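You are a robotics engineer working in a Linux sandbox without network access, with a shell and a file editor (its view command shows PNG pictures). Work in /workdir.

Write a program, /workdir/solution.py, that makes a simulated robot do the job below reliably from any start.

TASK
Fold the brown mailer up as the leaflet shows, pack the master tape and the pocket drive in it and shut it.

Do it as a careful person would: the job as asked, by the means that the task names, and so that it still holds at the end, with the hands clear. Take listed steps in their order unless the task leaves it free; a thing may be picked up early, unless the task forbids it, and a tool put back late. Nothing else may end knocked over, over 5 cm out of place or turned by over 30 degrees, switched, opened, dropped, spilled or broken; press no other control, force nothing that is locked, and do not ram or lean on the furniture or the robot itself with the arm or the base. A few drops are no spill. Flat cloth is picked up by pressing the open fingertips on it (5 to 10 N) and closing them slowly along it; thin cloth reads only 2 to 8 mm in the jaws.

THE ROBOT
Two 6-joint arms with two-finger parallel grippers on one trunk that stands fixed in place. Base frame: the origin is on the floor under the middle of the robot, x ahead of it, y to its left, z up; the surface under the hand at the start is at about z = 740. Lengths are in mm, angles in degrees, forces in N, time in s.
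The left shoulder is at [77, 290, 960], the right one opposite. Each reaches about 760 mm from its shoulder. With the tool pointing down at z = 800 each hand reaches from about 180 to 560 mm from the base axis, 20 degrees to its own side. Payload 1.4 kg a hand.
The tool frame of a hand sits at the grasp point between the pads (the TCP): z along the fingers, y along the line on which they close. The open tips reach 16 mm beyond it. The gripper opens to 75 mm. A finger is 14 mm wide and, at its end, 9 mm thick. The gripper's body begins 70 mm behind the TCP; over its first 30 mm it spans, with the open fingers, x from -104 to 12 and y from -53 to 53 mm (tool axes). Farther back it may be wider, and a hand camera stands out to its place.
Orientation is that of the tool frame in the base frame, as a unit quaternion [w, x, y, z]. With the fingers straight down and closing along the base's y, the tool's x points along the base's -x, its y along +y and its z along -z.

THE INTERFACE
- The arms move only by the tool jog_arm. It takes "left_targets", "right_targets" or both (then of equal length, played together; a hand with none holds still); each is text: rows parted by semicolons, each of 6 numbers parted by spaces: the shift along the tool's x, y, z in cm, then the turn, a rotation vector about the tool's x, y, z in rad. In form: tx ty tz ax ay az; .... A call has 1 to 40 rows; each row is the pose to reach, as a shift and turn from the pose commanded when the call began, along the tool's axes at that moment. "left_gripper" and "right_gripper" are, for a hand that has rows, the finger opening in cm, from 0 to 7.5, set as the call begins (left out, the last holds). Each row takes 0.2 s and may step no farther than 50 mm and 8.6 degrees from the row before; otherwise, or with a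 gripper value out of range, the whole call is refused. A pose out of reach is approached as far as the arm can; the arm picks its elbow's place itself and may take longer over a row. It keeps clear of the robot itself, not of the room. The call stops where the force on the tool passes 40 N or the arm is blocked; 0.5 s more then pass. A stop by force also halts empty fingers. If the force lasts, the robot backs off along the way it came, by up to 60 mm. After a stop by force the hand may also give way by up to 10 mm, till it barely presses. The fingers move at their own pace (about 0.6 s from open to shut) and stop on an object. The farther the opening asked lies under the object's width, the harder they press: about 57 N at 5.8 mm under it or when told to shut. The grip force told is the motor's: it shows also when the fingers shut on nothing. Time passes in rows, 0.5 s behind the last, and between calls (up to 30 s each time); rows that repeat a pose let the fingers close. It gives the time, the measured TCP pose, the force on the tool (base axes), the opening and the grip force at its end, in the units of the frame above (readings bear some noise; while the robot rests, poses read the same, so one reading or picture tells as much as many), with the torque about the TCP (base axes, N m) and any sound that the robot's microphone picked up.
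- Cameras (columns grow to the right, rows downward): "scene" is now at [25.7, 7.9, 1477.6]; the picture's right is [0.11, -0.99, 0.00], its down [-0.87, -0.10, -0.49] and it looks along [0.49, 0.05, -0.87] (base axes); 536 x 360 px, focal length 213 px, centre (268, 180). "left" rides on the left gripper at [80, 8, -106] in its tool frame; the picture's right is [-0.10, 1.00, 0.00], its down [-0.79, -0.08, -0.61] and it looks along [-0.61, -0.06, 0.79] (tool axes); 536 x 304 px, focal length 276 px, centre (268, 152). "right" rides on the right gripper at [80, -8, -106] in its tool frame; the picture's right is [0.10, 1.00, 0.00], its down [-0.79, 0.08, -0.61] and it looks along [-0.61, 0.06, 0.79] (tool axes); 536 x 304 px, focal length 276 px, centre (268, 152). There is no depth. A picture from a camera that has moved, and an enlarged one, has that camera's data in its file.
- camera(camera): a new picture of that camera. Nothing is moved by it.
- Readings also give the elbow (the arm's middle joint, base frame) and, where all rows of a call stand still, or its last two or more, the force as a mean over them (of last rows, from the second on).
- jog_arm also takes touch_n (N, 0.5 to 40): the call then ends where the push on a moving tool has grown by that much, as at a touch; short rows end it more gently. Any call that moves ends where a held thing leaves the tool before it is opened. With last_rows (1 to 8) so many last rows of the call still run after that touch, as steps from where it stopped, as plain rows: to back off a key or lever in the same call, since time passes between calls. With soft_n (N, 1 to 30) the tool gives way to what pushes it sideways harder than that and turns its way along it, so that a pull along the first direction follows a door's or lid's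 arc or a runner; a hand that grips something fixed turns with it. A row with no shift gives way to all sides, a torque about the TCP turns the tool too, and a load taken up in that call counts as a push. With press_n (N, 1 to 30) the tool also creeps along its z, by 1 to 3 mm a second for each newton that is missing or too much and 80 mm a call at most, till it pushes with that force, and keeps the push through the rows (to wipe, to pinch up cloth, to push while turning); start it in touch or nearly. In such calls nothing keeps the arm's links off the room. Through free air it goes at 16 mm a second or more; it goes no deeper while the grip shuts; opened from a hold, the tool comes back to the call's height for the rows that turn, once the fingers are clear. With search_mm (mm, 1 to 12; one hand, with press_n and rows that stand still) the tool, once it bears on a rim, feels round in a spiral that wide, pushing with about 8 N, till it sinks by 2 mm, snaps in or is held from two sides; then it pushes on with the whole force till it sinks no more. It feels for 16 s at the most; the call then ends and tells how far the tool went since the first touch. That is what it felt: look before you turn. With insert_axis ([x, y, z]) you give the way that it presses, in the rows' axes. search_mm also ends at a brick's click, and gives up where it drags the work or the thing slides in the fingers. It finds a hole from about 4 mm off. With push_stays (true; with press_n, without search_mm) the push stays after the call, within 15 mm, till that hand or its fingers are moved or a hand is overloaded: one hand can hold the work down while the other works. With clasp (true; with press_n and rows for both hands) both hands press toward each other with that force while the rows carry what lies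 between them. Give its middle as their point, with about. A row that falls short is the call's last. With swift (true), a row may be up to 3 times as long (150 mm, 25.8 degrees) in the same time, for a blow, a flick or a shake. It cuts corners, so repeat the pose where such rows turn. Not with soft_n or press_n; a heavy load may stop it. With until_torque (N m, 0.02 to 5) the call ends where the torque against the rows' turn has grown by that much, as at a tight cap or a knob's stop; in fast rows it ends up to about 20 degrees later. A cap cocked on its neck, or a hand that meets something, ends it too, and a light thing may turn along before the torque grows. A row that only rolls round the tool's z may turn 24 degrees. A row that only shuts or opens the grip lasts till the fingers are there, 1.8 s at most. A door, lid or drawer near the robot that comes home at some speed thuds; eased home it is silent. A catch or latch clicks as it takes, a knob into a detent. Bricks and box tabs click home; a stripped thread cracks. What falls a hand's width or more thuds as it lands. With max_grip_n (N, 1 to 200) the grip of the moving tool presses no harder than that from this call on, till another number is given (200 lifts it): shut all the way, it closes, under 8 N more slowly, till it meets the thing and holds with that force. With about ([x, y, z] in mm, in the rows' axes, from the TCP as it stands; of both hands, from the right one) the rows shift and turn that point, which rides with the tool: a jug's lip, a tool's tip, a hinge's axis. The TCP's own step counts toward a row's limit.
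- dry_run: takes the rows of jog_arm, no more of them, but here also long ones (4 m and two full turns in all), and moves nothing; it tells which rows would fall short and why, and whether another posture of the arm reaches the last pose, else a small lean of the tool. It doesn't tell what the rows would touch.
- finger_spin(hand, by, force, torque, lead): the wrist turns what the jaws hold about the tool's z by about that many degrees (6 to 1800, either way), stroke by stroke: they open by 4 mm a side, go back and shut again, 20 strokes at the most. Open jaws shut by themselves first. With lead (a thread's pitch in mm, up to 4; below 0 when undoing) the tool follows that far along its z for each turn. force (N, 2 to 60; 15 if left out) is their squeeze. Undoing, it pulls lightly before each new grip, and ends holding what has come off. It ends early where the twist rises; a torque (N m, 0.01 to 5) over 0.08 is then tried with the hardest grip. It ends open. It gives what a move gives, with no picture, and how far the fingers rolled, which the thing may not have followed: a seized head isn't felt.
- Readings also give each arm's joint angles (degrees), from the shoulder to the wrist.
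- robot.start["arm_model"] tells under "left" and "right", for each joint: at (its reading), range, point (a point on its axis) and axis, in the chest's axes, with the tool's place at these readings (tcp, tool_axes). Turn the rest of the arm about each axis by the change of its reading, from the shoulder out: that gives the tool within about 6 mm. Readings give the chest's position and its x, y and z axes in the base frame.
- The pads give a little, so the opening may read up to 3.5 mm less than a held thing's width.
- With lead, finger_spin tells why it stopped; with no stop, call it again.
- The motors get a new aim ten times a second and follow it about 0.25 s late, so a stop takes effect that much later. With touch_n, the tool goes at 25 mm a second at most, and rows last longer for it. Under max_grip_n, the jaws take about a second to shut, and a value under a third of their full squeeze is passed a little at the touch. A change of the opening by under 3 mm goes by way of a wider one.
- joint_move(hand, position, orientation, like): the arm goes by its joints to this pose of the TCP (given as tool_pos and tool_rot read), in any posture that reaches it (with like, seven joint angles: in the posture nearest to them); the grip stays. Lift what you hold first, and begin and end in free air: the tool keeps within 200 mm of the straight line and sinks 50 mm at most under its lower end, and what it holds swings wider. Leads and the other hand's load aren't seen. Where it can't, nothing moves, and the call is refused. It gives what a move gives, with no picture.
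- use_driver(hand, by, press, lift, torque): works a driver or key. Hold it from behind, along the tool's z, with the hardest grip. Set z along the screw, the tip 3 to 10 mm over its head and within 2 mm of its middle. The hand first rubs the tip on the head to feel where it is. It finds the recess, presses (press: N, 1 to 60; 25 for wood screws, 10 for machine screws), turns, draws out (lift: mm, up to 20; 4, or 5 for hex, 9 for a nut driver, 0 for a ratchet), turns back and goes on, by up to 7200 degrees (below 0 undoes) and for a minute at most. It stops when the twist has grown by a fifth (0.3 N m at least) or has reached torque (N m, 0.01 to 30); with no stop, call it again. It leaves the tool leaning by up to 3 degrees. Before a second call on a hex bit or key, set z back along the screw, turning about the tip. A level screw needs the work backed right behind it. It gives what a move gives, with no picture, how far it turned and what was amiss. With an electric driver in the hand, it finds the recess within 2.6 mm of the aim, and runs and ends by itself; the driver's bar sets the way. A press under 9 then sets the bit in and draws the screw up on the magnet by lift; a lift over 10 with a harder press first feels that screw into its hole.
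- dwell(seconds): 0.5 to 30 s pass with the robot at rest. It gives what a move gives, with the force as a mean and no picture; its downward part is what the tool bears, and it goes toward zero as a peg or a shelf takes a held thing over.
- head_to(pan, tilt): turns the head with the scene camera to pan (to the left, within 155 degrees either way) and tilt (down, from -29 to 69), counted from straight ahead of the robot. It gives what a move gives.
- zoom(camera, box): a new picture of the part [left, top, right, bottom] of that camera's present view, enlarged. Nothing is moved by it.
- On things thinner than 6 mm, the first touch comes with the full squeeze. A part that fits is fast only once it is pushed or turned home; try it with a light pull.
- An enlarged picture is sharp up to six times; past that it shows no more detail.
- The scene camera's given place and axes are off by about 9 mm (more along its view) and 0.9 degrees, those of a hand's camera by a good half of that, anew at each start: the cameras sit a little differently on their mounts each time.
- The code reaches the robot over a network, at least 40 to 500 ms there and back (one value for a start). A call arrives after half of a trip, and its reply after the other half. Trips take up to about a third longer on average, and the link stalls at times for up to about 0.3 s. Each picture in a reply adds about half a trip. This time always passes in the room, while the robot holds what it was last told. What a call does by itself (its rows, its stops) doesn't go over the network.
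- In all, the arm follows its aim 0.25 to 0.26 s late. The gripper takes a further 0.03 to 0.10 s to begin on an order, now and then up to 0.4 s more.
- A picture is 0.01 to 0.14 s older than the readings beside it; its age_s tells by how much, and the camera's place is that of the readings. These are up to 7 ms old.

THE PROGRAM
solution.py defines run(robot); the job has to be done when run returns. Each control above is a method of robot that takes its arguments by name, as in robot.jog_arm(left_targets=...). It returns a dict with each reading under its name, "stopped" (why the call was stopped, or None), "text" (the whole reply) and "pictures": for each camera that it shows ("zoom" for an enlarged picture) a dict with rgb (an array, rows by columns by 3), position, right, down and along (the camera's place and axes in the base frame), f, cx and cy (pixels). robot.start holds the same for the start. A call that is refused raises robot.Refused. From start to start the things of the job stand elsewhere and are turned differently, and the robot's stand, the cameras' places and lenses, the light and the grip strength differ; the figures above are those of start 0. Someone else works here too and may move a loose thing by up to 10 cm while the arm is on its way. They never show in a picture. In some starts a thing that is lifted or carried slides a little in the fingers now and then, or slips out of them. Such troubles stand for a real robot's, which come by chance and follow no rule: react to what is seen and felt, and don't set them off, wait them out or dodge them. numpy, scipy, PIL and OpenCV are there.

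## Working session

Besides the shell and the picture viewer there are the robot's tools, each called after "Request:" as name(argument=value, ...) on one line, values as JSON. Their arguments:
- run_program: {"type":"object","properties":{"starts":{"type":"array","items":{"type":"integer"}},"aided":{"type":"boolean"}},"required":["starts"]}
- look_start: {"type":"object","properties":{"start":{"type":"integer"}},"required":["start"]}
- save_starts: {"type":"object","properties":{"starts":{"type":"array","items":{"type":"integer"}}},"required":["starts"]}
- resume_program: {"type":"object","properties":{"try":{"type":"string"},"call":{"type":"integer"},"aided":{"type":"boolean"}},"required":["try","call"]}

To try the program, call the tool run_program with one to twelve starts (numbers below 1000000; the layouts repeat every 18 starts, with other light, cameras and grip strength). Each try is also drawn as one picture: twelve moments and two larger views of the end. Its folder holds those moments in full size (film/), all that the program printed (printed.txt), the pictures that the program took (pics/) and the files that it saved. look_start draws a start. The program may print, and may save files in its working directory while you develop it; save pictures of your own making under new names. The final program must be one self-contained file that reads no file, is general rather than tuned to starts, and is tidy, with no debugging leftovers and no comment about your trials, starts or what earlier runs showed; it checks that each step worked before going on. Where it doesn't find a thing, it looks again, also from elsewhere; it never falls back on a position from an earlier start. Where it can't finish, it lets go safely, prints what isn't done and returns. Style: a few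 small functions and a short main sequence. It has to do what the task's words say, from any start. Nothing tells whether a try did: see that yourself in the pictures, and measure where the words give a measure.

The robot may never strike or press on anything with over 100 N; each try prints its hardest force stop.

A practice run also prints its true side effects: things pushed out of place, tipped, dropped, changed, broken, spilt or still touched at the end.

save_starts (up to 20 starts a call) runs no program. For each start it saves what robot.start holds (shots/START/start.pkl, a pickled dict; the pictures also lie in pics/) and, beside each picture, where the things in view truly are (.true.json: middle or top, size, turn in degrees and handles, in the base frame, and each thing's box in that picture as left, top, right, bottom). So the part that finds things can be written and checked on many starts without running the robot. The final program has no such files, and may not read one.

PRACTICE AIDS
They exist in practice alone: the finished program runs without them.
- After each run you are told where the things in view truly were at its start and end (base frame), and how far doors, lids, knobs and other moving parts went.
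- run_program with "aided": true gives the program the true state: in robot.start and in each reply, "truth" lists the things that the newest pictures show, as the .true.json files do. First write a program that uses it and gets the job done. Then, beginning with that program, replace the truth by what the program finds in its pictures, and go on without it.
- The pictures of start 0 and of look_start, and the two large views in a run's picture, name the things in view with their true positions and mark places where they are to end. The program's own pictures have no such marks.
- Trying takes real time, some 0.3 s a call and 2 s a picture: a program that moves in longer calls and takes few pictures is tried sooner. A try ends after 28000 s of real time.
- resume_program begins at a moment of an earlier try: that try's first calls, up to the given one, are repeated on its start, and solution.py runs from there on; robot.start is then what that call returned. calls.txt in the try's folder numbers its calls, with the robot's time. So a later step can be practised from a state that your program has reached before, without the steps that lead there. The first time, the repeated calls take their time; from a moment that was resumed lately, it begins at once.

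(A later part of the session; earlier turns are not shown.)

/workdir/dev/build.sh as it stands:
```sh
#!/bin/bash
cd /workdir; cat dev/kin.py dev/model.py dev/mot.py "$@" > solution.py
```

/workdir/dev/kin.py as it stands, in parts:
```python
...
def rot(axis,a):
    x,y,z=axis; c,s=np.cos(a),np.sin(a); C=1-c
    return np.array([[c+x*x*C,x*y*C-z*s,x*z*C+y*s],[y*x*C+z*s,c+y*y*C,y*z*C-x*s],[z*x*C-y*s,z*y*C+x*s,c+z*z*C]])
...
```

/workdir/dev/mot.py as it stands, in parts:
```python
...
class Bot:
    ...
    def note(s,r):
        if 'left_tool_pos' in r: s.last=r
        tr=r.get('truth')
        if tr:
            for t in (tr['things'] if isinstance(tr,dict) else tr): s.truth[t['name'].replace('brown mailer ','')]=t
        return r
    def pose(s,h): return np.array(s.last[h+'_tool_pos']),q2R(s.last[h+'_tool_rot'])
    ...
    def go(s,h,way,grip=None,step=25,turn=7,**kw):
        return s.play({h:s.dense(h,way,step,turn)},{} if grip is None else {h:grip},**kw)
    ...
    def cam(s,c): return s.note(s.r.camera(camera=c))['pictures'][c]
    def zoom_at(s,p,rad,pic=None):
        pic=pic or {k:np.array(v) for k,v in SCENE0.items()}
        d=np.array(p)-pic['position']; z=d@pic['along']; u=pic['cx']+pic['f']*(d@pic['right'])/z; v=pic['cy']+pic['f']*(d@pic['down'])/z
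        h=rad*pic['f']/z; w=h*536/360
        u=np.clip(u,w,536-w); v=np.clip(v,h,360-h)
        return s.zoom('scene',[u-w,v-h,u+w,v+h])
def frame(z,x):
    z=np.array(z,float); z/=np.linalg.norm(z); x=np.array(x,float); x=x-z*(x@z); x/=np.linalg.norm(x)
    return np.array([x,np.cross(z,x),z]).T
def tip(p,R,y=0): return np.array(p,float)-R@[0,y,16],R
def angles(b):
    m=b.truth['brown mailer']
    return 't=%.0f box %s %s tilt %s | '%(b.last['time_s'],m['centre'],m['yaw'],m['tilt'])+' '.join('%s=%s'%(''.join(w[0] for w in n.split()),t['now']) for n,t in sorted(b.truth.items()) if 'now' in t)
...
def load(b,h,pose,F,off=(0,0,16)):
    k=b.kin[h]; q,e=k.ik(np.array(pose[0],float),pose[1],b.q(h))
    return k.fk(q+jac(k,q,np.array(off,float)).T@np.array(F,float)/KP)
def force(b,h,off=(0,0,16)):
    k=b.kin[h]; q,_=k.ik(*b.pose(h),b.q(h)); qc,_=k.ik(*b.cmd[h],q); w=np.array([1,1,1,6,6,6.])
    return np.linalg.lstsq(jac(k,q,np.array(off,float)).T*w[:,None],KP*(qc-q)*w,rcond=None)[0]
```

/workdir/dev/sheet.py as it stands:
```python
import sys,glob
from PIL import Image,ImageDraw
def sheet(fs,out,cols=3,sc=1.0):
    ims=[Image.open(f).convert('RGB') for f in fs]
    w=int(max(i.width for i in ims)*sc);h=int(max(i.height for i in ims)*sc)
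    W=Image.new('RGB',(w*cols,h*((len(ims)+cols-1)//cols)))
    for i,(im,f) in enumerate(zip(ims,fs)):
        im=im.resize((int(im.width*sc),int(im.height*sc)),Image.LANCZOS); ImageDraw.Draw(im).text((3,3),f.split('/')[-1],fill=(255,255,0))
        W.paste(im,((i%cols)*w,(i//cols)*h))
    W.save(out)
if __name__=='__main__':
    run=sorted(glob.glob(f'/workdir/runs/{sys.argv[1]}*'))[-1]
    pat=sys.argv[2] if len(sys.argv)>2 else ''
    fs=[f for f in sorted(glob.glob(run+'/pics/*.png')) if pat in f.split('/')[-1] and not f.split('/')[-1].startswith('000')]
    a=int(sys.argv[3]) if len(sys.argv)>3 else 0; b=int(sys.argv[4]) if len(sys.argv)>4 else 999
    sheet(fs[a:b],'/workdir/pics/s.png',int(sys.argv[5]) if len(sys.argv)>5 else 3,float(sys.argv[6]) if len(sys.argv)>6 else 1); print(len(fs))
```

View /workdir/pics/s.png

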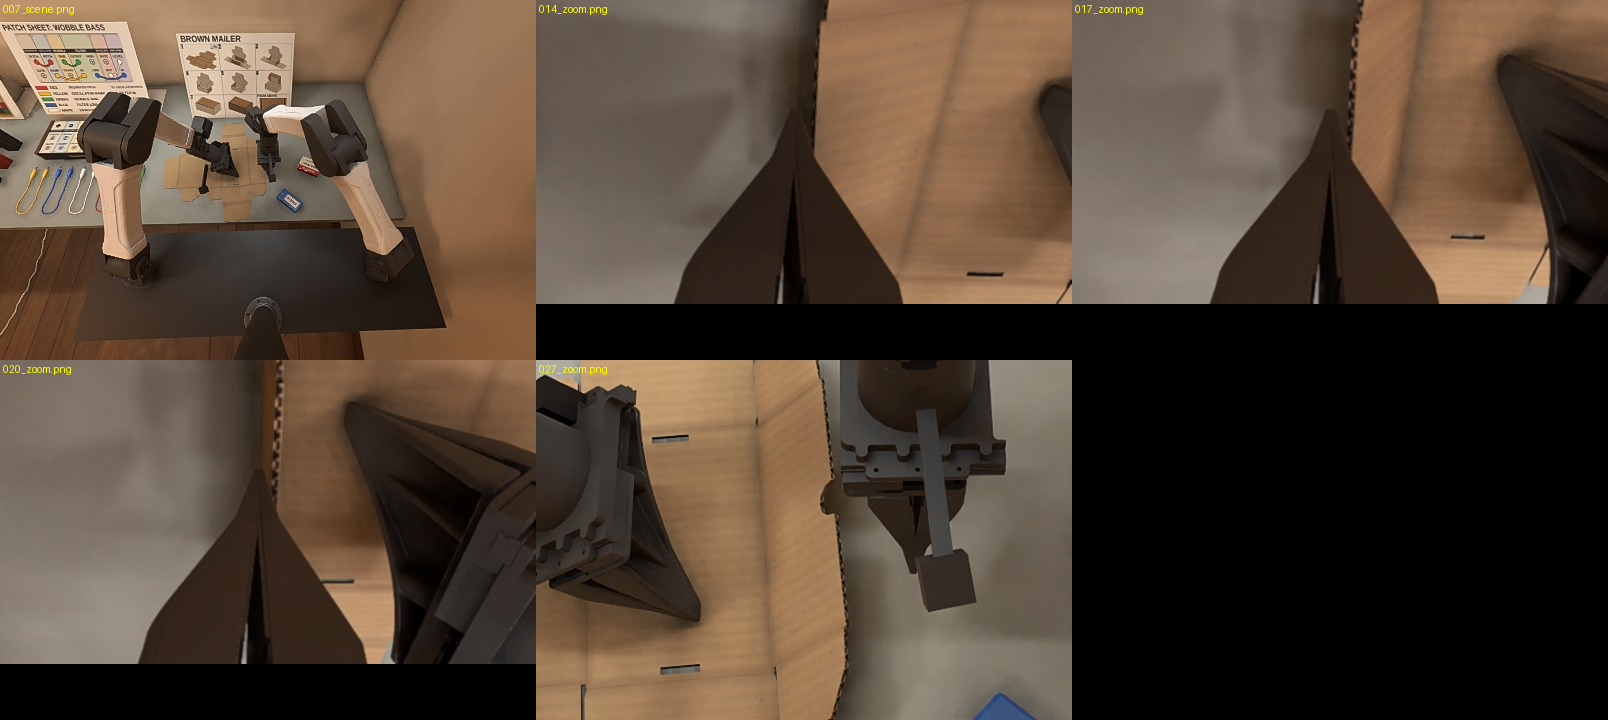

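```bash
cd /workdir; cat > dev/e8.py <<'EOF'
def run(robot):
    b=Bot(robot)
    B=rot(Z,np.radians(4.4)); o=np.array([436,99,740.])
    W=lambda x,y,z: o+B@[x,y,z]
    RL=frame(B@[0,-0.9,-1],-X)
    RR=frame(B@[0,0.3,-1],-X)
    T=lambda y,z,R=RR: tip(W(-45,y,z),R,0)
    b.cmd['left']=load(b,'left',tip(W(-45,-15,4),RL),[0,0,-22])
    P=tip(W(-45,30,4),RL)
    b.go('left',[tip(W(-45,-15,4),RL),tip(W(-45,-15,15),RL),tip(W(-45,30,15),RL),P,P,load(b,'left',P,[0,0,-22])],step=30)
    def rep(tag):
        p,R=b.pose('right'); F=B.T@force(b,'right'); th=np.radians(b.truth['front wall']['now']+b.truth['brown mailer']['tilt'])
        f=B.T@(p+R@[0,0,16]-o)
        print(tag,'finger',f,'F',F,'M %.0f'%(F[1]*(f[2]-3)-F[2]*(f[1]+49)),angles(b)[:62])
    def at(a,Ft=4):
        r=np.radians(a); e=np.array([0,-np.cos(r),np.sin(r)]); n=np.array([0,np.sin(r),np.cos(r)])
        c=np.array([0,-49,3])+e*46-n*7
        return load(b,'right',T(c[1],c[2]),B@(n*Ft))
    b.go('right',[T(-115,30),at(45,0)]); b.cam('scene')
    for a in (60,75,90): b.go('right',[at(a,(a-45)/12)],step=12); rep(a)
    for a in (110,130,150,172):
        b.go('right',[at(a-15),at(a)],step=12); rep(a)
        b.go('right',[at(a-20,2)],step=12); rep('half')
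        b.go('right',[at(x,0) for x in np.linspace(a-30,a/2-5,4)],step=20); rep('back')
        if a<170: b.go('right',[at(x,2) for x in np.linspace(a/2+10,a-10,4)],step=20)
    b.note(robot.dwell(seconds=10)); rep('later')
    b.zoom_at(W(0,-60,0),105)
EOF
dev/build.sh dev/e8.py
```

```text
(no output)
```

Request:
resume_program(try="015_start7", call=20, aided=true)

```text
start 7: the program ran to its end; ended at 68 s after 23 calls; force stops 0; side effects: mailer is still touched; mailer front is still touched; picture: runs/016_start7/film.png
truly, at the start (base frame, mm): brown mailer middle [436.0, 99.0, 742.0], turned 4.0 degrees; master tape middle [427.0, -185.0, 748.0], turned 63.0 degrees; brown mailer inside top [436.0, 103.0, 743.0], turned 4.0 degrees; pocket drive middle [292.0, -99.0, 748.0], turned -133.0 degrees; green synth lead middle [328.0, 462.0, 743.0]; red synth lead middle [328.0, 551.0, 743.0]; brown mailer left front ear middle [340.0, 11.0, 742.0], turned to -0.0 degrees (shut 90.0, open 0.0); green plug middle [423.0, 483.0, 746.0], turned -90.0 degrees; green plug middle [423.0, 441.0, 746.0], turned -90.0 degrees; red plug middle [423.0, 530.0, 746.0], turned -90.0 degrees; red plug middle [423.0, 572.0, 746.0], turned -90.0 degrees; brown mailer tuck flap middle [418.0, 337.0, 741.0], turned to 0.0 degrees (shut 90.0, open 0.0); brown mailer front wall middle [442.0, 18.0, 742.0], turned to -0.0 degrees (shut 90.0, open 0.0); white plug middle [424.0, 619.0, 746.0], turned -90.0 degrees; brown mailer left wall top middle [289.0, 88.0, 742.0], turned to -0.0 degrees (shut 90.0, open 0.0); brown mailer left lid wing middle [330.0, 254.0, 742.0], turned to -0.0 degrees (shut 90.0, open 0.0)
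truly, at the end (base frame, mm): brown mailer middle [436.0, 97.0, 741.0], turned 4.0 degrees; master tape middle [427.0, -185.0, 748.0], turned 63.0 degrees; brown mailer inside top [436.0, 101.0, 743.0], turned 4.0 degrees; pocket drive middle [292.0, -99.0, 748.0], turned -133.0 degrees; brown mailer front wall middle [440.0, 43.0, 771.0], turned to 83.3 degrees (shut 90.0, open 0.0); brown mailer back wall middle [430.0, 179.0, 742.0], turned to 0.2 degrees (shut 90.0, open 0.0); brown mailer left front ear middle [338.0, 34.0, 770.0], turned to -0.9 degrees (shut 90.0, open 0.0); brown mailer left back ear middle [328.0, 170.0, 742.0], turned to 0.1 degrees (shut 90.0, open 0.0); brown mailer left outer wall middle [322.0, 89.0, 742.0], turned to 0.1 degrees (shut 90.0, open 0.0); brown mailer left wall top middle [289.0, 86.0, 742.0], turned to -0.0 degrees (shut 90.0, open 0.0); brown mailer lid middle [424.0, 259.0, 742.0], turned to -0.0 degrees (shut 90.0, open 0.0); brown mailer left lid wing middle [330.0, 252.0, 742.0], turned to 0.0 degrees (shut 90.0, open 0.0); brown mailer left inner wall middle [256.0, 83.0, 742.0], turned to -0.0 degrees (shut 90.0, open 0.0); brown mailer right back ear middle [532.0, 186.0, 742.0], turned to 0.0 degrees (shut 90.0, open 0.0); brown mailer right front ear middle [543.0, 50.0, 770.0], turned to -0.9 degrees (shut 90.0, open 0.0); brown mailer right outer wall middle [550.0, 106.0, 742.0], turned to 0.0 degrees (shut 90.0, open 0.0)
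truly, parts that move: brown mailer left front ear turns from 90 (shut) to 0 (open) degrees: -0 at the start, -11.8 to -0 on the way, -0.9 at the end; brown mailer tuck flap turns from 90 (shut) to 0 (open) degrees: 0 at the start, 0 to 0 on the way, 0 at the end; brown mailer front wall turns from 90 (shut) to 0 (open) degrees: -0 at the start, -0 to 140.8 on the way, 83.3 at the end; brown mailer left wall top turns from 90 (shut) to 0 (open) degrees: -0 at the start, -0 to -0 on the way, -0 at the end; brown mailer left lid wing turns from 90 (shut) to 0 (open) degrees: -0 at the start, -0 to -0 on the way, 0 at the end; brown mailer left outer wall turns from 90 (shut) to 0 (open) degrees: -0 at the start, -0 to 0.1 on the way, 0.1 at the end; brown mailer back wall turns from 90 (shut) to 0 (open) degrees: -0 at the start, -0 to 0.2 on the way, 0.2 at the end; brown mailer left back ear turns from 90 (shut) to 0 (open) degrees: -0 at the start, -0 to 0.1 on the way, 0.1 at the end
60 finger [-42.2 -79.2  44.2] F [-0.2  1.7 -1.2] M 35 t=33 box [436.0, 97.0, 741.0] 4.0 tilt 0 | bw=0.0 fw=66.1 lbe=
75 finger [-42.4 -66.7  49.6] F [-0.6  2.1 -0.2] M 92 t=34 box [436.0, 97.0, 742.0] 4.0 tilt 0 | bw=0.1 fw=78.9 lbe=
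90 finger [-42.3 -53.5  50.7] F [-0.4  3.1 -0. ] M 147 t=35 box [436.0, 97.0, 742.0] 4.0 tilt 0 | bw=0.2 fw=93.9 lbe=
110 finger [-42.6 -41.2  48.7] F [-0.4  3.9 -1.4] M 191 t=36 box [436.0, 97.0, 741.0] 4.0 tilt 0 | bw=0.2 fw=108.5 lbe
half finger [-42.3 -54.6  51.2] F [-0.4  1.8 -0.3] M 83 t=38 box [436.0, 97.0, 741.0] 4.0 tilt 0 | bw=0.2 fw=93.5 lbe=
back finger [-45.5 -85.7  32.5] F [-0.2  0.1  0.4] M 16 t=39 box [436.0, 97.0, 741.0] 4.0 tilt 0 | bw=0.2 fw=59.8 lbe=
130 finger [-45.4 -28.4  42. ] F [-0.2  3.5 -2.6] M 191 t=42 box [436.0, 97.0, 741.0] 4.0 tilt 0 | bw=0.2 fw=125.0 lbe
half finger [-44.8 -40.8  48.3] F [-0.1  1.8 -0.6] M 88 t=44 box [436.0, 97.0, 741.0] 4.0 tilt 0 | bw=0.2 fw=109.9 lbe
back finger [-44.6 -79.1  38.8] F [ 0.2  0.3 -0.1] M 6 t=45 box [436.0, 97.0, 741.0] 4.0 tilt 0 | bw=0.2 fw=67.9 lbe=
150 finger [-44.4 -21.6  35.3] F [-0.   3.9 -5.5] M 274 t=48 box [436.0, 97.0, 741.0] 4.0 tilt 0 | bw=0.2 fw=135.6 lbe
half finger [-44.1 -27.7  40.3] F [-0.2  1.5 -0.8] M 72 t=50 box [436.0, 97.0, 741.0] 4.0 tilt 0 | bw=0.2 fw=128.1 lbe
back finger [-43.8 -71.7  43.7] F [ 0.1  0.3 -0.2] M 8 t=51 box [436.0, 97.0, 741.0] 4.0 tilt 0 | bw=0.2 fw=75.7 lbe=
172 finger [-45.6 -18.   31.7] F [  0.3   4.7 -10.1] M 450 t=54 box [436.0, 97.0, 741.0] 4.0 tilt 0 | bw=0.2 fw=140.8 lbe
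half finger [-45.  -18.6  34. ] F [ 0.3  2.6 -3.7] M 192 t=56 box [436.0, 97.0, 741.0] 4.0 tilt 0 | bw=0.2 fw=140.1 lbe
back finger [-45.6 -63.5  44.8] F [-0.  -0.4  0.8] M -3 t=57 box [436.0, 97.0, 741.0] 4.0 tilt 0 | bw=0.2 fw=83.6 lbe=
later finger [-44.9 -64.5  44.4] F [-0.1 -0.3  0.8] M 0 t=68 box [436.0, 97.0, 741.0] 4.0 tilt 0 | bw=0.2 fw=83.3 lbe=
```

```bash
cd /workdir; head -4 runs/016*/printed.txt | cut -c1-200
```

```text
60 finger [-42.2 -79.2  44.2] F [-0.2  1.7 -1.2] M 35 t=33 box [436.0, 97.0, 741.0] 4.0 tilt 0 | bw=0.0 fw=66.1 lbe=
75 finger [-42.4 -66.7  49.6] F [-0.6  2.1 -0.2] M 92 t=34 box [436.0, 97.0, 742.0] 4.0 tilt 0 | bw=0.1 fw=78.9 lbe=
90 finger [-42.3 -53.5  50.7] F [-0.4  3.1 -0. ] M 147 t=35 box [436.0, 97.0, 742.0] 4.0 tilt 0 | bw=0.2 fw=93.9 lbe=
110 finger [-42.6 -41.2  48.7] F [-0.4  3.9 -1.4] M 191 t=36 box [436.0, 97.0, 741.0] 4.0 tilt 0 | bw=0.2 fw=108.5 lbe
```

```bash
cd /workdir; tail -4 runs/016*/calls.txt; cat > dev/e9.py <<'EOF'
def run(robot):
    b=Bot(robot)
    B=rot(Z,np.radians(4.4)); o=np.array([436,97,740.])
    W=lambda x,y,z: o+B@[x,y,z]
    RL=frame(B@[0,-0.9,-1],-X)
    b.cmd['left']=load(b,'left',tip(W(-45,32,4),RL),[0,0,-22])
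    RR=frame(B@[0,0.15,-1],-X)
    def rep(tag):
        p,R=b.pose('right'); F=B.T@force(b,'right')
        f=B.T@(p+R@[0,0,16]-o)
        print(tag,'finger',f,'F',F,angles(b)[:80])
    b.go('right',[tip(W(-45,-110,45),RR)]); rep('free')
    def at(a,Ft=2):
        r=np.radians(a); e=np.array([-np.cos(r),np.sin(r),0]); n=np.array([np.sin(r),np.cos(r),0])
        c=np.array([-79,-56,25])+e*32-n*8
        return load(b,'right',tip(W(*c),RR),B@(n*Ft))
    b.go('right',[tip(W(-115,-100,25),RR)]); b.cam('scene')
    for a in (-10,20,50,90):
        b.go('right',[at(a-15),at(a)],step=12); rep(a)
    b.zoom_at(W(0,-60,0),125)
    b.go('right',[at(60,0),at(30,0),at(0,0)],step=20); rep('back')
    b.go('right',[at(30,0),at(60),at(90),at(120)],step=20); rep(120)
    b.go('right',[at(140)],step=20); rep(140)
    b.zoom_at(W(0,-60,0),125)
    b.go('right',[at(110,0),at(80,0),at(50,0),at(20,0)],step=20); rep('back')
EOF
dev/build.sh dev/e9.py
```

```text
40 55.7 s jog_arm
41 57.3 s jog_arm
42 68.0 s dwell
43 68.2 s zoom
```

Request:
resume_program(try="016_start7", call=41, aided=true)

```text
start 7: the program ran to its end; ended at 71 s after 13 calls; force stops 0; side effects: mailer is still touched; mailer left front ear is still touched; picture: runs/017_start7/film.png
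truly, at the start (base frame, mm): brown mailer middle [436.0, 99.0, 742.0], turned 4.0 degrees; master tape middle [427.0, -185.0, 748.0], turned 63.0 degrees; brown mailer inside top [436.0, 103.0, 743.0], turned 4.0 degrees; pocket drive middle [292.0, -99.0, 748.0], turned -133.0 degrees; green synth lead middle [328.0, 462.0, 743.0]; red synth lead middle [328.0, 551.0, 743.0]; brown mailer left front ear middle [340.0, 11.0, 742.0], turned to -0.0 degrees (shut 90.0, open 0.0); green plug middle [423.0, 483.0, 746.0], turned -90.0 degrees; green plug middle [423.0, 441.0, 746.0], turned -90.0 degrees; red plug middle [423.0, 530.0, 746.0], turned -90.0 degrees; red plug middle [423.0, 572.0, 746.0], turned -90.0 degrees; brown mailer tuck flap middle [418.0, 337.0, 741.0], turned to 0.0 degrees (shut 90.0, open 0.0); brown mailer front wall middle [442.0, 18.0, 742.0], turned to -0.0 degrees (shut 90.0, open 0.0); white plug middle [424.0, 619.0, 746.0], turned -90.0 degrees; brown mailer left wall top middle [289.0, 88.0, 742.0], turned to -0.0 degrees (shut 90.0, open 0.0); brown mailer left lid wing middle [330.0, 254.0, 742.0], turned to -0.0 degrees (shut 90.0, open 0.0)
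truly, at the end (base frame, mm): brown mailer middle [436.0, 98.0, 741.0], turned 4.0 degrees; master tape middle [427.0, -185.0, 748.0], turned 63.0 degrees; brown mailer inside top [436.0, 102.0, 743.0], turned 4.0 degrees; pocket drive middle [292.0, -99.0, 748.0], turned -133.0 degrees; brown mailer left front ear middle [338.0, 41.0, 770.0], turned to 2.9 degrees (shut 90.0, open 0.0); brown mailer back wall middle [430.0, 179.0, 742.0], turned to 0.1 degrees (shut 90.0, open 0.0); brown mailer left back ear middle [328.0, 170.0, 742.0], turned to 0.1 degrees (shut 90.0, open 0.0); brown mailer left outer wall middle [323.0, 89.0, 742.0], turned to 0.0 degrees (shut 90.0, open 0.0); brown mailer left wall top middle [289.0, 86.0, 742.0], turned to 1.3 degrees (shut 90.0, open 0.0); brown mailer left inner wall middle [256.0, 84.0, 742.0], turned to -0.0 degrees (shut 90.0, open 0.0); brown mailer front wall middle [440.0, 48.0, 772.0], turned to 94.1 degrees (shut 90.0, open 0.0); brown mailer lid middle [424.0, 260.0, 742.0], turned to -0.0 degrees (shut 90.0, open 0.0); brown mailer left lid wing middle [330.0, 252.0, 742.0], turned to 0.0 degrees (shut 90.0, open 0.0); brown mailer right back ear middle [532.0, 186.0, 742.0], turned to 0.1 degrees (shut 90.0, open 0.0); brown mailer right outer wall middle [550.0, 106.0, 742.0], turned to 0.1 degrees (shut 90.0, open 0.0); brown mailer right wall top middle [584.0, 109.0, 742.0], turned to -0.0 degrees (shut 90.0, open 0.0)
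truly, parts that move: brown mailer left front ear turns from 90 (shut) to 0 (open) degrees: -0 at the start, -11.7 to 11.5 on the way, 2.9 at the end; brown mailer tuck flap turns from 90 (shut) to 0 (open) degrees: 0 at the start, 0 to 0 on the way, 0 at the end; brown mailer front wall turns from 90 (shut) to 0 (open) degrees: -0 at the start, -0 to 140.8 on the way, 94.1 at the end; brown mailer left wall top turns from 90 (shut) to 0 (open) degrees: -0 at the start, -0 to 1.4 on the way, 1.3 at the end; brown mailer left lid wing turns from 90 (shut) to 0 (open) degrees: -0 at the start, -0 to -0 on the way, 0 at the end; brown mailer left outer wall turns from 90 (shut) to 0 (open) degrees: 0 at the start, -0.1 to 0.1 on the way, 0 at the end; brown mailer back wall turns from 90 (shut) to 0 (open) degrees: 0 at the start, 0 to 0.3 on the way, 0.1 at the end; brown mailer left back ear turns from 90 (shut) to 0 (open) degrees: 0 at the start, 0 to 0.1 on the way, 0.1 at the end
free finger [ -44.2 -108.2   48.2] F [ 0.3 -0.  -1.2] t=58 box [436.0, 97.0, 741.0] 4.0 tilt 0 | bw=0.2 fw=79.0 lbe=0.1 lfe=-0.9 liw=-
-10 finger [-107.4  -59.5   34.4] F [-0.2  1.  -2.7] t=61 box [436.0, 97.0, 741.0] 4.0 tilt 0 | bw=0.2 fw=81.4 lbe=0.1 lfe=4.3 liw=-0
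20 finger [-107.2  -47.5   34. ] F [ 0.3  1.7 -2.8] t=62 box [436.0, 97.0, 741.0] 4.0 tilt 0 | bw=0.2 fw=97.2 lbe=0.1 lfe=9.4 liw=-0
50 finger [-107.   -43.7   33.7] F [ 1.7  2.9 -3.9] t=63 box [436.0, 97.0, 741.0] 4.0 tilt 0 | bw=0.2 fw=101.4 lbe=0.1 lfe=11.5 liw=
90 finger [-103.   -46.    35.2] F [ 3.2  3.6 -5.2] t=65 box [436.0, 97.0, 742.0] 4.0 tilt 0 | bw=0.2 fw=102.2 lbe=0.1 lfe=11.3 liw=
back finger [-111.2  -64.3   26.5] F [-0.1  0.1 -0.6] t=66 box [436.0, 97.0, 741.0] 4.0 tilt 0 | bw=0.2 fw=86.6 lbe=0.1 lfe=1.6 liw=-0
120 finger [-86.  -49.5  29.6] F [ 3.3  3.2 -3.7] t=68 box [436.0, 98.0, 742.0] 4.0 tilt 0 | bw=0.1 fw=104.3 lbe=0.1 lfe=9.0 liw=-
140 finger [-71.3 -51.   29.4] F [ 2.1  2.1 -3.1] t=69 box [436.0, 98.0, 741.0] 4.0 tilt 0 | bw=0.1 fw=104.5 lbe=0.1 lfe=1.3 liw=-
back finger [-109.2  -54.9   26.3] F [-0.4  0.7 -0.7] t=71 box [436.0, 98.0, 741.0] 4.0 tilt 0 | bw=0.1 fw=94.1 lbe=0.1 lfe=2.9 liw=-0
```

```bash
cd /workdir; head -3 runs/017*/printed.txt | cut -c1-200; python3 dev/sheet.py 017 "" 0 99 3
```

```text
free finger [ -44.2 -108.2   48.2] F [ 0.3 -0.  -1.2] t=58 box [436.0, 97.0, 741.0] 4.0 tilt 0 | bw=0.2 fw=79.0 lbe=0.1 lfe=-0.9 liw=-
-10 finger [-107.4  -59.5   34.4] F [-0.2  1.  -2.7] t=61 box [436.0, 97.0, 741.0] 4.0 tilt 0 | bw=0.2 fw=81.4 lbe=0.1 lfe=4.3 liw=-0
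20 finger [-107.2  -47.5   34. ] F [ 0.3  1.7 -2.8] t=62 box [436.0, 97.0, 741.0] 4.0 tilt 0 | bw=0.2 fw=97.2 lbe=0.1 lfe=9.4 liw=-0
3
```

View /workdir/pics/s.png

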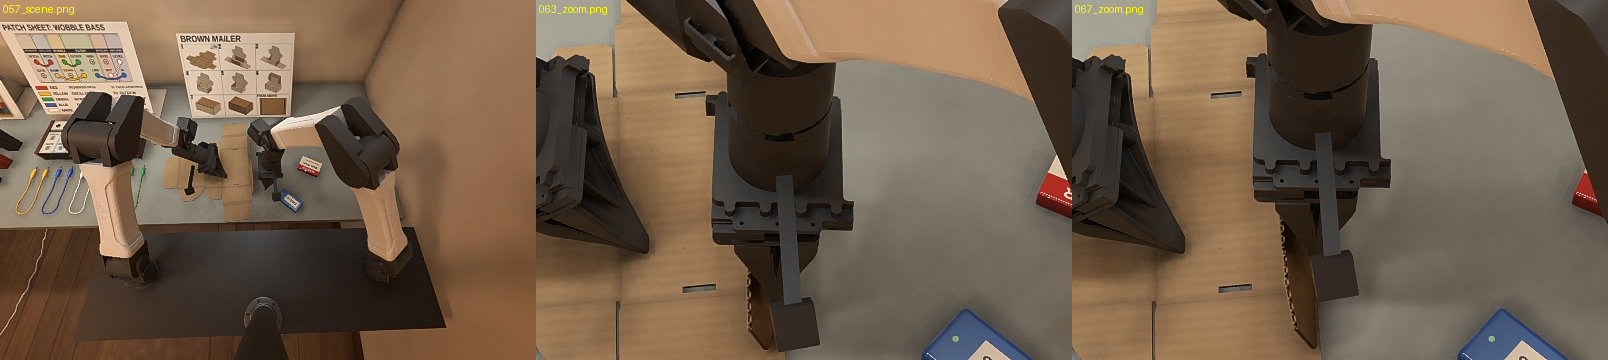

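```bash
cd /workdir; ls; ls dev runs; cat dev/mot.py
```

```text
dev
pics
runs
shots
solution.py
start0
dev:
build.sh
e1.py
e2.py
e3.py
e4.py
e5.py
e6.py
e7.py
e8.py
e9.py
kin.py
model.py
mot.py
sheet.py
t1.py
t2.py
t3.py
t4.py
true_poses.json

runs:
002_start7
003_start7
004_start7
005_start7
006_start7
007_start7
008_start7
009_start7
010_start7
011_start7
012_start7
013_start7
014_start0
014_start1
014_start2
014_start3
014_start4
014_start5
015_start7
016_start7
017_start7
np.set_printoptions(precision=1,suppress=True,linewidth=200)
D0=np.diag([-1,1,-1.])
X,Y,Z=np.eye(3)
class Bot:
    def __init__(s,robot,model=None):
        s.r=robot; st=robot.start; s.last=st
        m=st.get('arm_model') or MODEL
        s.kin={h:Kin(m[h]) for h in ('left','right')}
        s.cmd={h:s.pose(h) for h in s.kin}
        s.truth={}; s.note(st)
    def note(s,r):
        if 'left_tool_pos' in r: s.last=r
        tr=r.get('truth')
        if tr:
            for t in (tr['things'] if isinstance(tr,dict) else tr): s.truth[t['name'].replace('brown mailer ','')]=t
        return r
    def pose(s,h): return np.array(s.last[h+'_tool_pos']),q2R(s.last[h+'_tool_rot'])
    def q(s,h): return np.radians(s.last[h+'_joint angles'])[J]
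    def dense(s,h,way,step=25,turn=7):
        p0,R0=s.cmd[h]; out=[]
        for p,R in way:
            p=np.asarray(p,float); w=log(R0.T@R)
            n=max(1,int(np.ceil(max(np.linalg.norm(p-p0)/step,np.degrees(np.linalg.norm(w))/turn)-1e-6)))
            out+=[(p0+(p-p0)*i/n,R0@rv(w*i/n)) for i in range(1,n+1)]; p0,R0=p,R
        return out
    def play(s,rows,grip={},**kw):
        n=max(len(v) for v in rows.values())
        rows={h:v+[v[-1]]*(n-len(v)) for h,v in rows.items()}
        for h,v in rows.items():
            q=s.q(h); worst=0
            for p,R in v:
                q,e=s.kin[h].ik(p,R,q); worst=max(worst,e)
            if worst>1: print('UNREACHABLE',h,worst,np.degrees(q))
        for a in range(0,n,40):
            args=dict(kw)
            for h,v in rows.items():
                p0,R0=s.cmd[h]
                args[h+'_targets']='; '.join(' '.join('%.4f'%x for x in np.r_[R0.T@(p-p0)/10,log(R0.T@R)]) for p,R in v[a:a+40])
                if h in grip: args[h+'_gripper']=grip[h]/10
            r=s.note(s.r.jog_arm(**args))
            for h,v in rows.items(): s.cmd[h]=s.pose(h) if r['stopped'] else v[a:a+40][-1]
            s.dump(r,args,{h:[[p.tolist(),R.tolist()] for p,R in v[a:a+40]] for h,v in rows.items()})
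            if r['stopped']: print('STOPPED',r['stopped']); break
        return r
    def dump(s,r,args,rows):
        import json
        with open('log.jsonl','a') as f: f.write(json.dumps(dict(args=args,rows=rows,cmd={h:[c[0].tolist(),c[1].tolist()] for h,c in s.cmd.items()},r={k:v for k,v in r.items() if k not in('pictures',)}))+'\n')
    def go(s,h,way,grip=None,step=25,turn=7,**kw):
        return s.play({h:s.dense(h,way,step,turn)},{} if grip is None else {h:grip},**kw)
    def jgo(s,h,p,R,grip=None,q0=None):
        k=s.kin[h]; qa,_=k.ik(*s.cmd[h],s.q(h)); qb,e=k.ik(np.array(p,float),R,qa if q0 is None else q0)
        if e>1: print('ik err',e,np.degrees(qb))
        n=int(np.degrees(np.abs(qb-qa)).max()/4)+1
        return s.go(h,[k.fk(qa+(qb-qa)*i/n) for i in range(1,n+1)],grip,step=45,turn=8)
    def zoom(s,c,box): return s.note(s.r.zoom(camera=c,box=[float(b) for b in box]))['pictures']['zoom']
    def cam(s,c): return s.note(s.r.camera(camera=c))['pictures'][c]
    def zoom_at(s,p,rad,pic=None):
        pic=pic or {k:np.array(v) for k,v in SCENE0.items()}
        d=np.array(p)-pic['position']; z=d@pic['along']; u=pic['cx']+pic['f']*(d@pic['right'])/z; v=pic['cy']+pic['f']*(d@pic['down'])/z
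        h=rad*pic['f']/z; w=h*536/360
        u=np.clip(u,w,536-w); v=np.clip(v,h,360-h)
        return s.zoom('scene',[u-w,v-h,u+w,v+h])
def frame(z,x):
    z=np.array(z,float); z/=np.linalg.norm(z); x=np.array(x,float); x=x-z*(x@z); x/=np.linalg.norm(x)
    return np.array([x,np.cross(z,x),z]).T
def tip(p,R,y=0): return np.array(p,float)-R@[0,y,16],R
def angles(b):
    m=b.truth['brown mailer']
    return 't=%.0f box %s %s tilt %s | '%(b.last['time_s'],m['centre'],m['yaw'],m['tilt'])+' '.join('%s=%s'%(''.join(w[0] for w in n.split()),t['now']) for n,t in sorted(b.truth.items()) if 'now' in t)
def st(b,h,tag=''):
    p,R=b.pose(h); c,Rc=b.cmd[h]
    print(tag,h,'tip',p+16*R[:,2],'cmd-meas',c-p,'F',b.last[h+'_contact_force'],'op',b.last[h+'_opening'],[l for l in b.last['text'].split('\n') if 'sound' in l or 'heard' in l])
def handpic(b,h):
    p,R=b.pose(h); s=1 if h=='left' else -1
    return dict(position=p+R@[80,8*s,-106],right=R@[-.1*s,1,0],down=R@[-.79,-.08*s,-.61],along=R@[-.61,-.06*s,.79],f=276.2,cx=268,cy=152)
def proj(pic,p):
    d=np.array(p)-pic['position']; z=d@pic['along']; return np.stack([pic['cx']+pic['f']*(d@pic['right'])/z,pic['cy']+pic['f']*(d@pic['down'])/z],-1)
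def hzoom(b,h,p,k):
    u,v=proj(handpic(b,h),p); w,hh=268/k,152/k; u=np.clip(u,w,536-w); v=np.clip(v,hh,304-hh)
    return b.zoom(h,[u-w,v-hh,u+w,v+hh])
def load(b,h,pose,F,off=(0,0,16)):
    k=b.kin[h]; q,e=k.ik(np.array(pose[0],float),pose[1],b.q(h))
    return k.fk(q+jac(k,q,np.array(off,float)).T@np.array(F,float)/KP)
def force(b,h,off=(0,0,16)):
    k=b.kin[h]; q,_=k.ik(*b.pose(h),b.q(h)); qc,_=k.ik(*b.cmd[h],q); w=np.array([1,1,1,6,6,6.])
    return np.linalg.lstsq(jac(k,q,np.array(off,float)).T*w[:,None],KP*(qc-q)*w,rcond=None)[0]
```

```bash
cd /workdir; cat dev/kin.py; cat dev/model.py | head -c 3000; cat dev/build.sh; cat dev/e7.py; cat dev/true_poses.json
```

```text
import numpy as np
from scipy.spatial.transform import Rotation as Rot
def rv(v): return Rot.from_rotvec(v).as_matrix()
def q2R(q): return Rot.from_quat([q[1],q[2],q[3],q[0]]).as_matrix()
def R2q(R):
    x,y,z,w=Rot.from_matrix(R).as_quat(); return [w,x,y,z]
def log(R): return Rot.from_matrix(R).as_rotvec()
def rot(axis,a):
    x,y,z=axis; c,s=np.cos(a),np.sin(a); C=1-c
    return np.array([[c+x*x*C,x*y*C-z*s,x*z*C+y*s],[y*x*C+z*s,c+y*y*C,y*z*C-x*s],[z*x*C-y*s,z*y*C+x*s,c+z*z*C]])
J=[0,1,3,4,5,6]
class Kin:
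    def __init__(s,m,chest=(0,0,960)):
        s.at=np.radians(m['at'])[J]; s.rng=np.radians(m['range'])[J]
        s.pt=np.array(m['point'])[J]+chest; s.ax=np.array(m['axis'])[J]; s.ax/=np.linalg.norm(s.ax,axis=1)[:,None]
        s.tcp=np.array(m['tcp'])+chest; s.R0=Rot.from_matrix(np.array(m['tool_axes']).T).as_matrix()
    def fk(s,q,full=False):
        R=np.eye(3); t=np.zeros(3); P=[];A=[]
        for i in range(6):
            P.append(R@s.pt[i]+t); A.append(R@s.ax[i])
            r=rot(s.ax[i],q[i]-s.at[i]); t=t+R@(s.pt[i]-r@s.pt[i]); R=R@r
        p=R@s.tcp+t
        return (p,R@s.R0,np.array(P),np.array(A)) if full else (p,R@s.R0)
    def ik(s,p,R,q0=None,it=40,lim=True):
        q=(s.at if q0 is None else q0).copy()
        for _ in range(it):
            p1,R1,P,A=s.fk(q,True)
            e=np.r_[p-p1,200*log(R@R1.T)]
            if np.linalg.norm(e)<0.05: break
            Jm=np.vstack([np.cross(A,p1-P).T,200*A.T])
            dq=np.linalg.solve(Jm.T@Jm+25*np.eye(6),Jm.T@e)
            q=q+dq*min(1,0.5/np.abs(dq).max())
            if lim: q=np.clip(q,s.rng[:,0],s.rng[:,1])
        return q,np.linalg.norm(e)
    def margin(s,q): return np.degrees(np.minimum(q-s.rng[:,0],s.rng[:,1]-q))
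KP=np.array([80,80,80,10,10,10.])
def jac(k,q,off):
    p,R,P,A=k.fk(q,True); return np.cross(A,p+R@off-P).T/1000
MODEL={'left': {'at': [-33.66, 4.52, 0.0, 99.4, 75.68, 90.59, -33.6], 'range': [[-148.0, 173.0], [-88.0, 118.0], [0.0, 0.0], [2.0, 175.0], [-88.0, 88.0], [2.0, 178.0], [-118.0, 118.0]], 'point': [[60.0, 300.0, -40.9], [76.7, 311.1, 0.0], [76.7, 311.1, 0.0], [94.0, 322.6, 263.2], [303.9, 462.4, 262.5], [337.2, 484.6, 188.8], [304.3, 463.2, 153.2]], 'axis': [[0.0, 0.0, -1.0], [-0.5543, 0.8323, 0.0], [0.0, 0.0, 0.0], [-0.5543, 0.8323, 0.0], [-0.5543, 0.8323, 0.0], [0.8323, 0.5543, 0.007], [-0.0001, -0.0125, 0.9999]], 'slides': [False, False, False, False, False, False, False], 'tcp': [260.4, 464.7, 22.2], 'tool_axes': [[-1.0, -0.0012, -0.0001], [-0.0012, 0.9999, 0.0125], [0.0001, 0.0125, -0.9999]]}, 'right': {'at': [30.56, 14.83, 0.0, 86.31, 78.97, 89.72, 30.44], 'range': [[-148.0, 173.0], [-88.0, 118.0], [0.0, 0.0], [2.0, 175.0], [-88.0, 88.0], [2.0, 178.0], [-118.0, 118.0]], 'point': [[60.0, -300.0, -40.9], [77.2, -289.8, 0.0], [77.2, -289.8, 0.0], [135.4, -255.5, 255.2], [352.4, -127.4, 266.8], [386.3, -107.4, 192.7], [352.1, -127.3, 157.5]], 'axis': [[0.0, 0.0, 1.0], [-0.5084, 0.8611, 0.0], [0.0, 0.0, 0.0], [-0.5084, 0.8611, 0.0], [-0.5084, 0.8611, 0.0], [-0.8611, -0.5084, 0.0018], [-0.0041, 0.0033, -1.0]], 'slides': [False, False, False, False, False, False, False], 'tcp': [307.6, -127.0, 26.7], 'tool_axes': [[-1.0, -0.002, 0.0041], [-0.002, 1.0, 0.0033], [-0.0041, 0.0033, -1.0]]}}
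SCENE0={'position': [21.2, -1.7, 1473.4], 'right': [-0.0244, -0.9997, 0.0], 'down': [-0.8998, 0.022, -0.4358], 'along': [0.4357, -0.0106, -0.9], 'f': 218.6, 'cx': 268.0, 'cy': 180.0, 'age_s': 0.122}
#!/bin/bash
cd /workdir; cat dev/kin.py dev/model.py dev/mot.py "$@" > solution.py
def run(robot):
    b=Bot(robot)
    B=rot(Z,np.radians(4.4)); o=np.array([436,99,740.])
    W=lambda x,y,z: o+B@[x,y,z]
    RL=frame(B@[0,-0.9,-1],-X)
    RR=frame(B@[0,0,-1],-X)
    T=lambda y,z,R=RR: tip(W(-45,y,z),R,7)
    P=tip(W(-45,-15,4),RL)
    b.jgo('left',*tip(W(-45,-15,50),RL),0); b.go('left',[tip(W(-45,-15,10),RL),P,P,load(b,'left',P,[0,0,-22])],step=15); st(b,'left'); print(force(b,'left'))
    b.jgo('right',*T(-128,30),0)
    b.go('right',[T(-128,-2),T(-128,-2),T(-112,-2),load(b,'right',T(-108,2),B@[0,7,-1])],step=15); b.cam('scene')
    def rep(tag):
        p,R=b.pose('right'); F=B.T@force(b,'right'); th=np.radians(b.truth['front wall']['now']+b.truth['brown mailer']['tilt'])
        print(tag,'finger',B.T@(p+R@[0,7,16]-o),'F',F,'M %.0f'%(61*(F[1]*np.sin(th)+F[2]*np.cos(th))),'L',B.T@force(b,'left'),angles(b)[:62])
    rep(0)
    def at(a,Ft=4,Fr=7):
        r=np.radians(a); e=np.array([0,-np.cos(r),np.sin(r)]); n=np.array([0,np.sin(r),np.cos(r)])
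        c=np.array([0,-49,1.5])+e*59
        return load(b,'right',T(c[1],c[2]),B@(n*Ft-e*Fr))
    for a,Ft in ((3,2),(8,4),(15,4),(25,4),(35,4),(50,4),(65,4),(80,4),(90,4)):
        b.go('right',[at(a,Ft,7 if a<60 else 3)],step=8); rep(a)
        if a in (35,65,90): hzoom(b,'right',b.pose('right')[0],1.5)
    for Ft in (2,0): b.go('right',[at(80,Ft,1)],step=8); rep(Ft)
    b.go('right',[T(-125,50)],step=15); rep('away')
    b.note(robot.dwell(seconds=3)); rep('away')
    b.zoom_at(W(0,-60,0),105)
[[475.7440996486274, 82.98276938864741, -15.586955835231183], [296.2678934832918, 112.92561635718256, 177.83911126793552], [424.67060669031355, 170.38548094167538, -146.19629374114527], [310.6611279116389, 95.60023547892737, 53.71589365870635], [279.57153080653177, 91.5930700425466, -73.35474507340952], [426.37126385894203, 33.77151920054927, -124.44901699215187], [357.10414296169625, 152.58251601517506, -126.42764575807442], [436.1469430531079, 99.24397324694895, 4.355937886404232], [328.0266468502496, -67.64442429985786, -125.54618450569906], [417.38125733585645, 42.72140398725752, -104.16222935966867], [430.24042927416906, 67.76457576151006, -70.26720839970955], [358.0361661125371, 8.875387570030266, -102.51154722652863], [378.0906749245212, 2.200551487076215, -79.73029173988468], [320.1299163181875, -24.906651299932935, -100.7952903177542], [363.4478948968227, 100.5077085948048, 27.529631966086253], [367.37722795520176, 123.02741410625758, -21.772389250628354], [253.92708707423634, -24.25843668404566, -52.81170227391769], [396.91201603244883, 154.13164764900472, -116.2885081441572]]
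```

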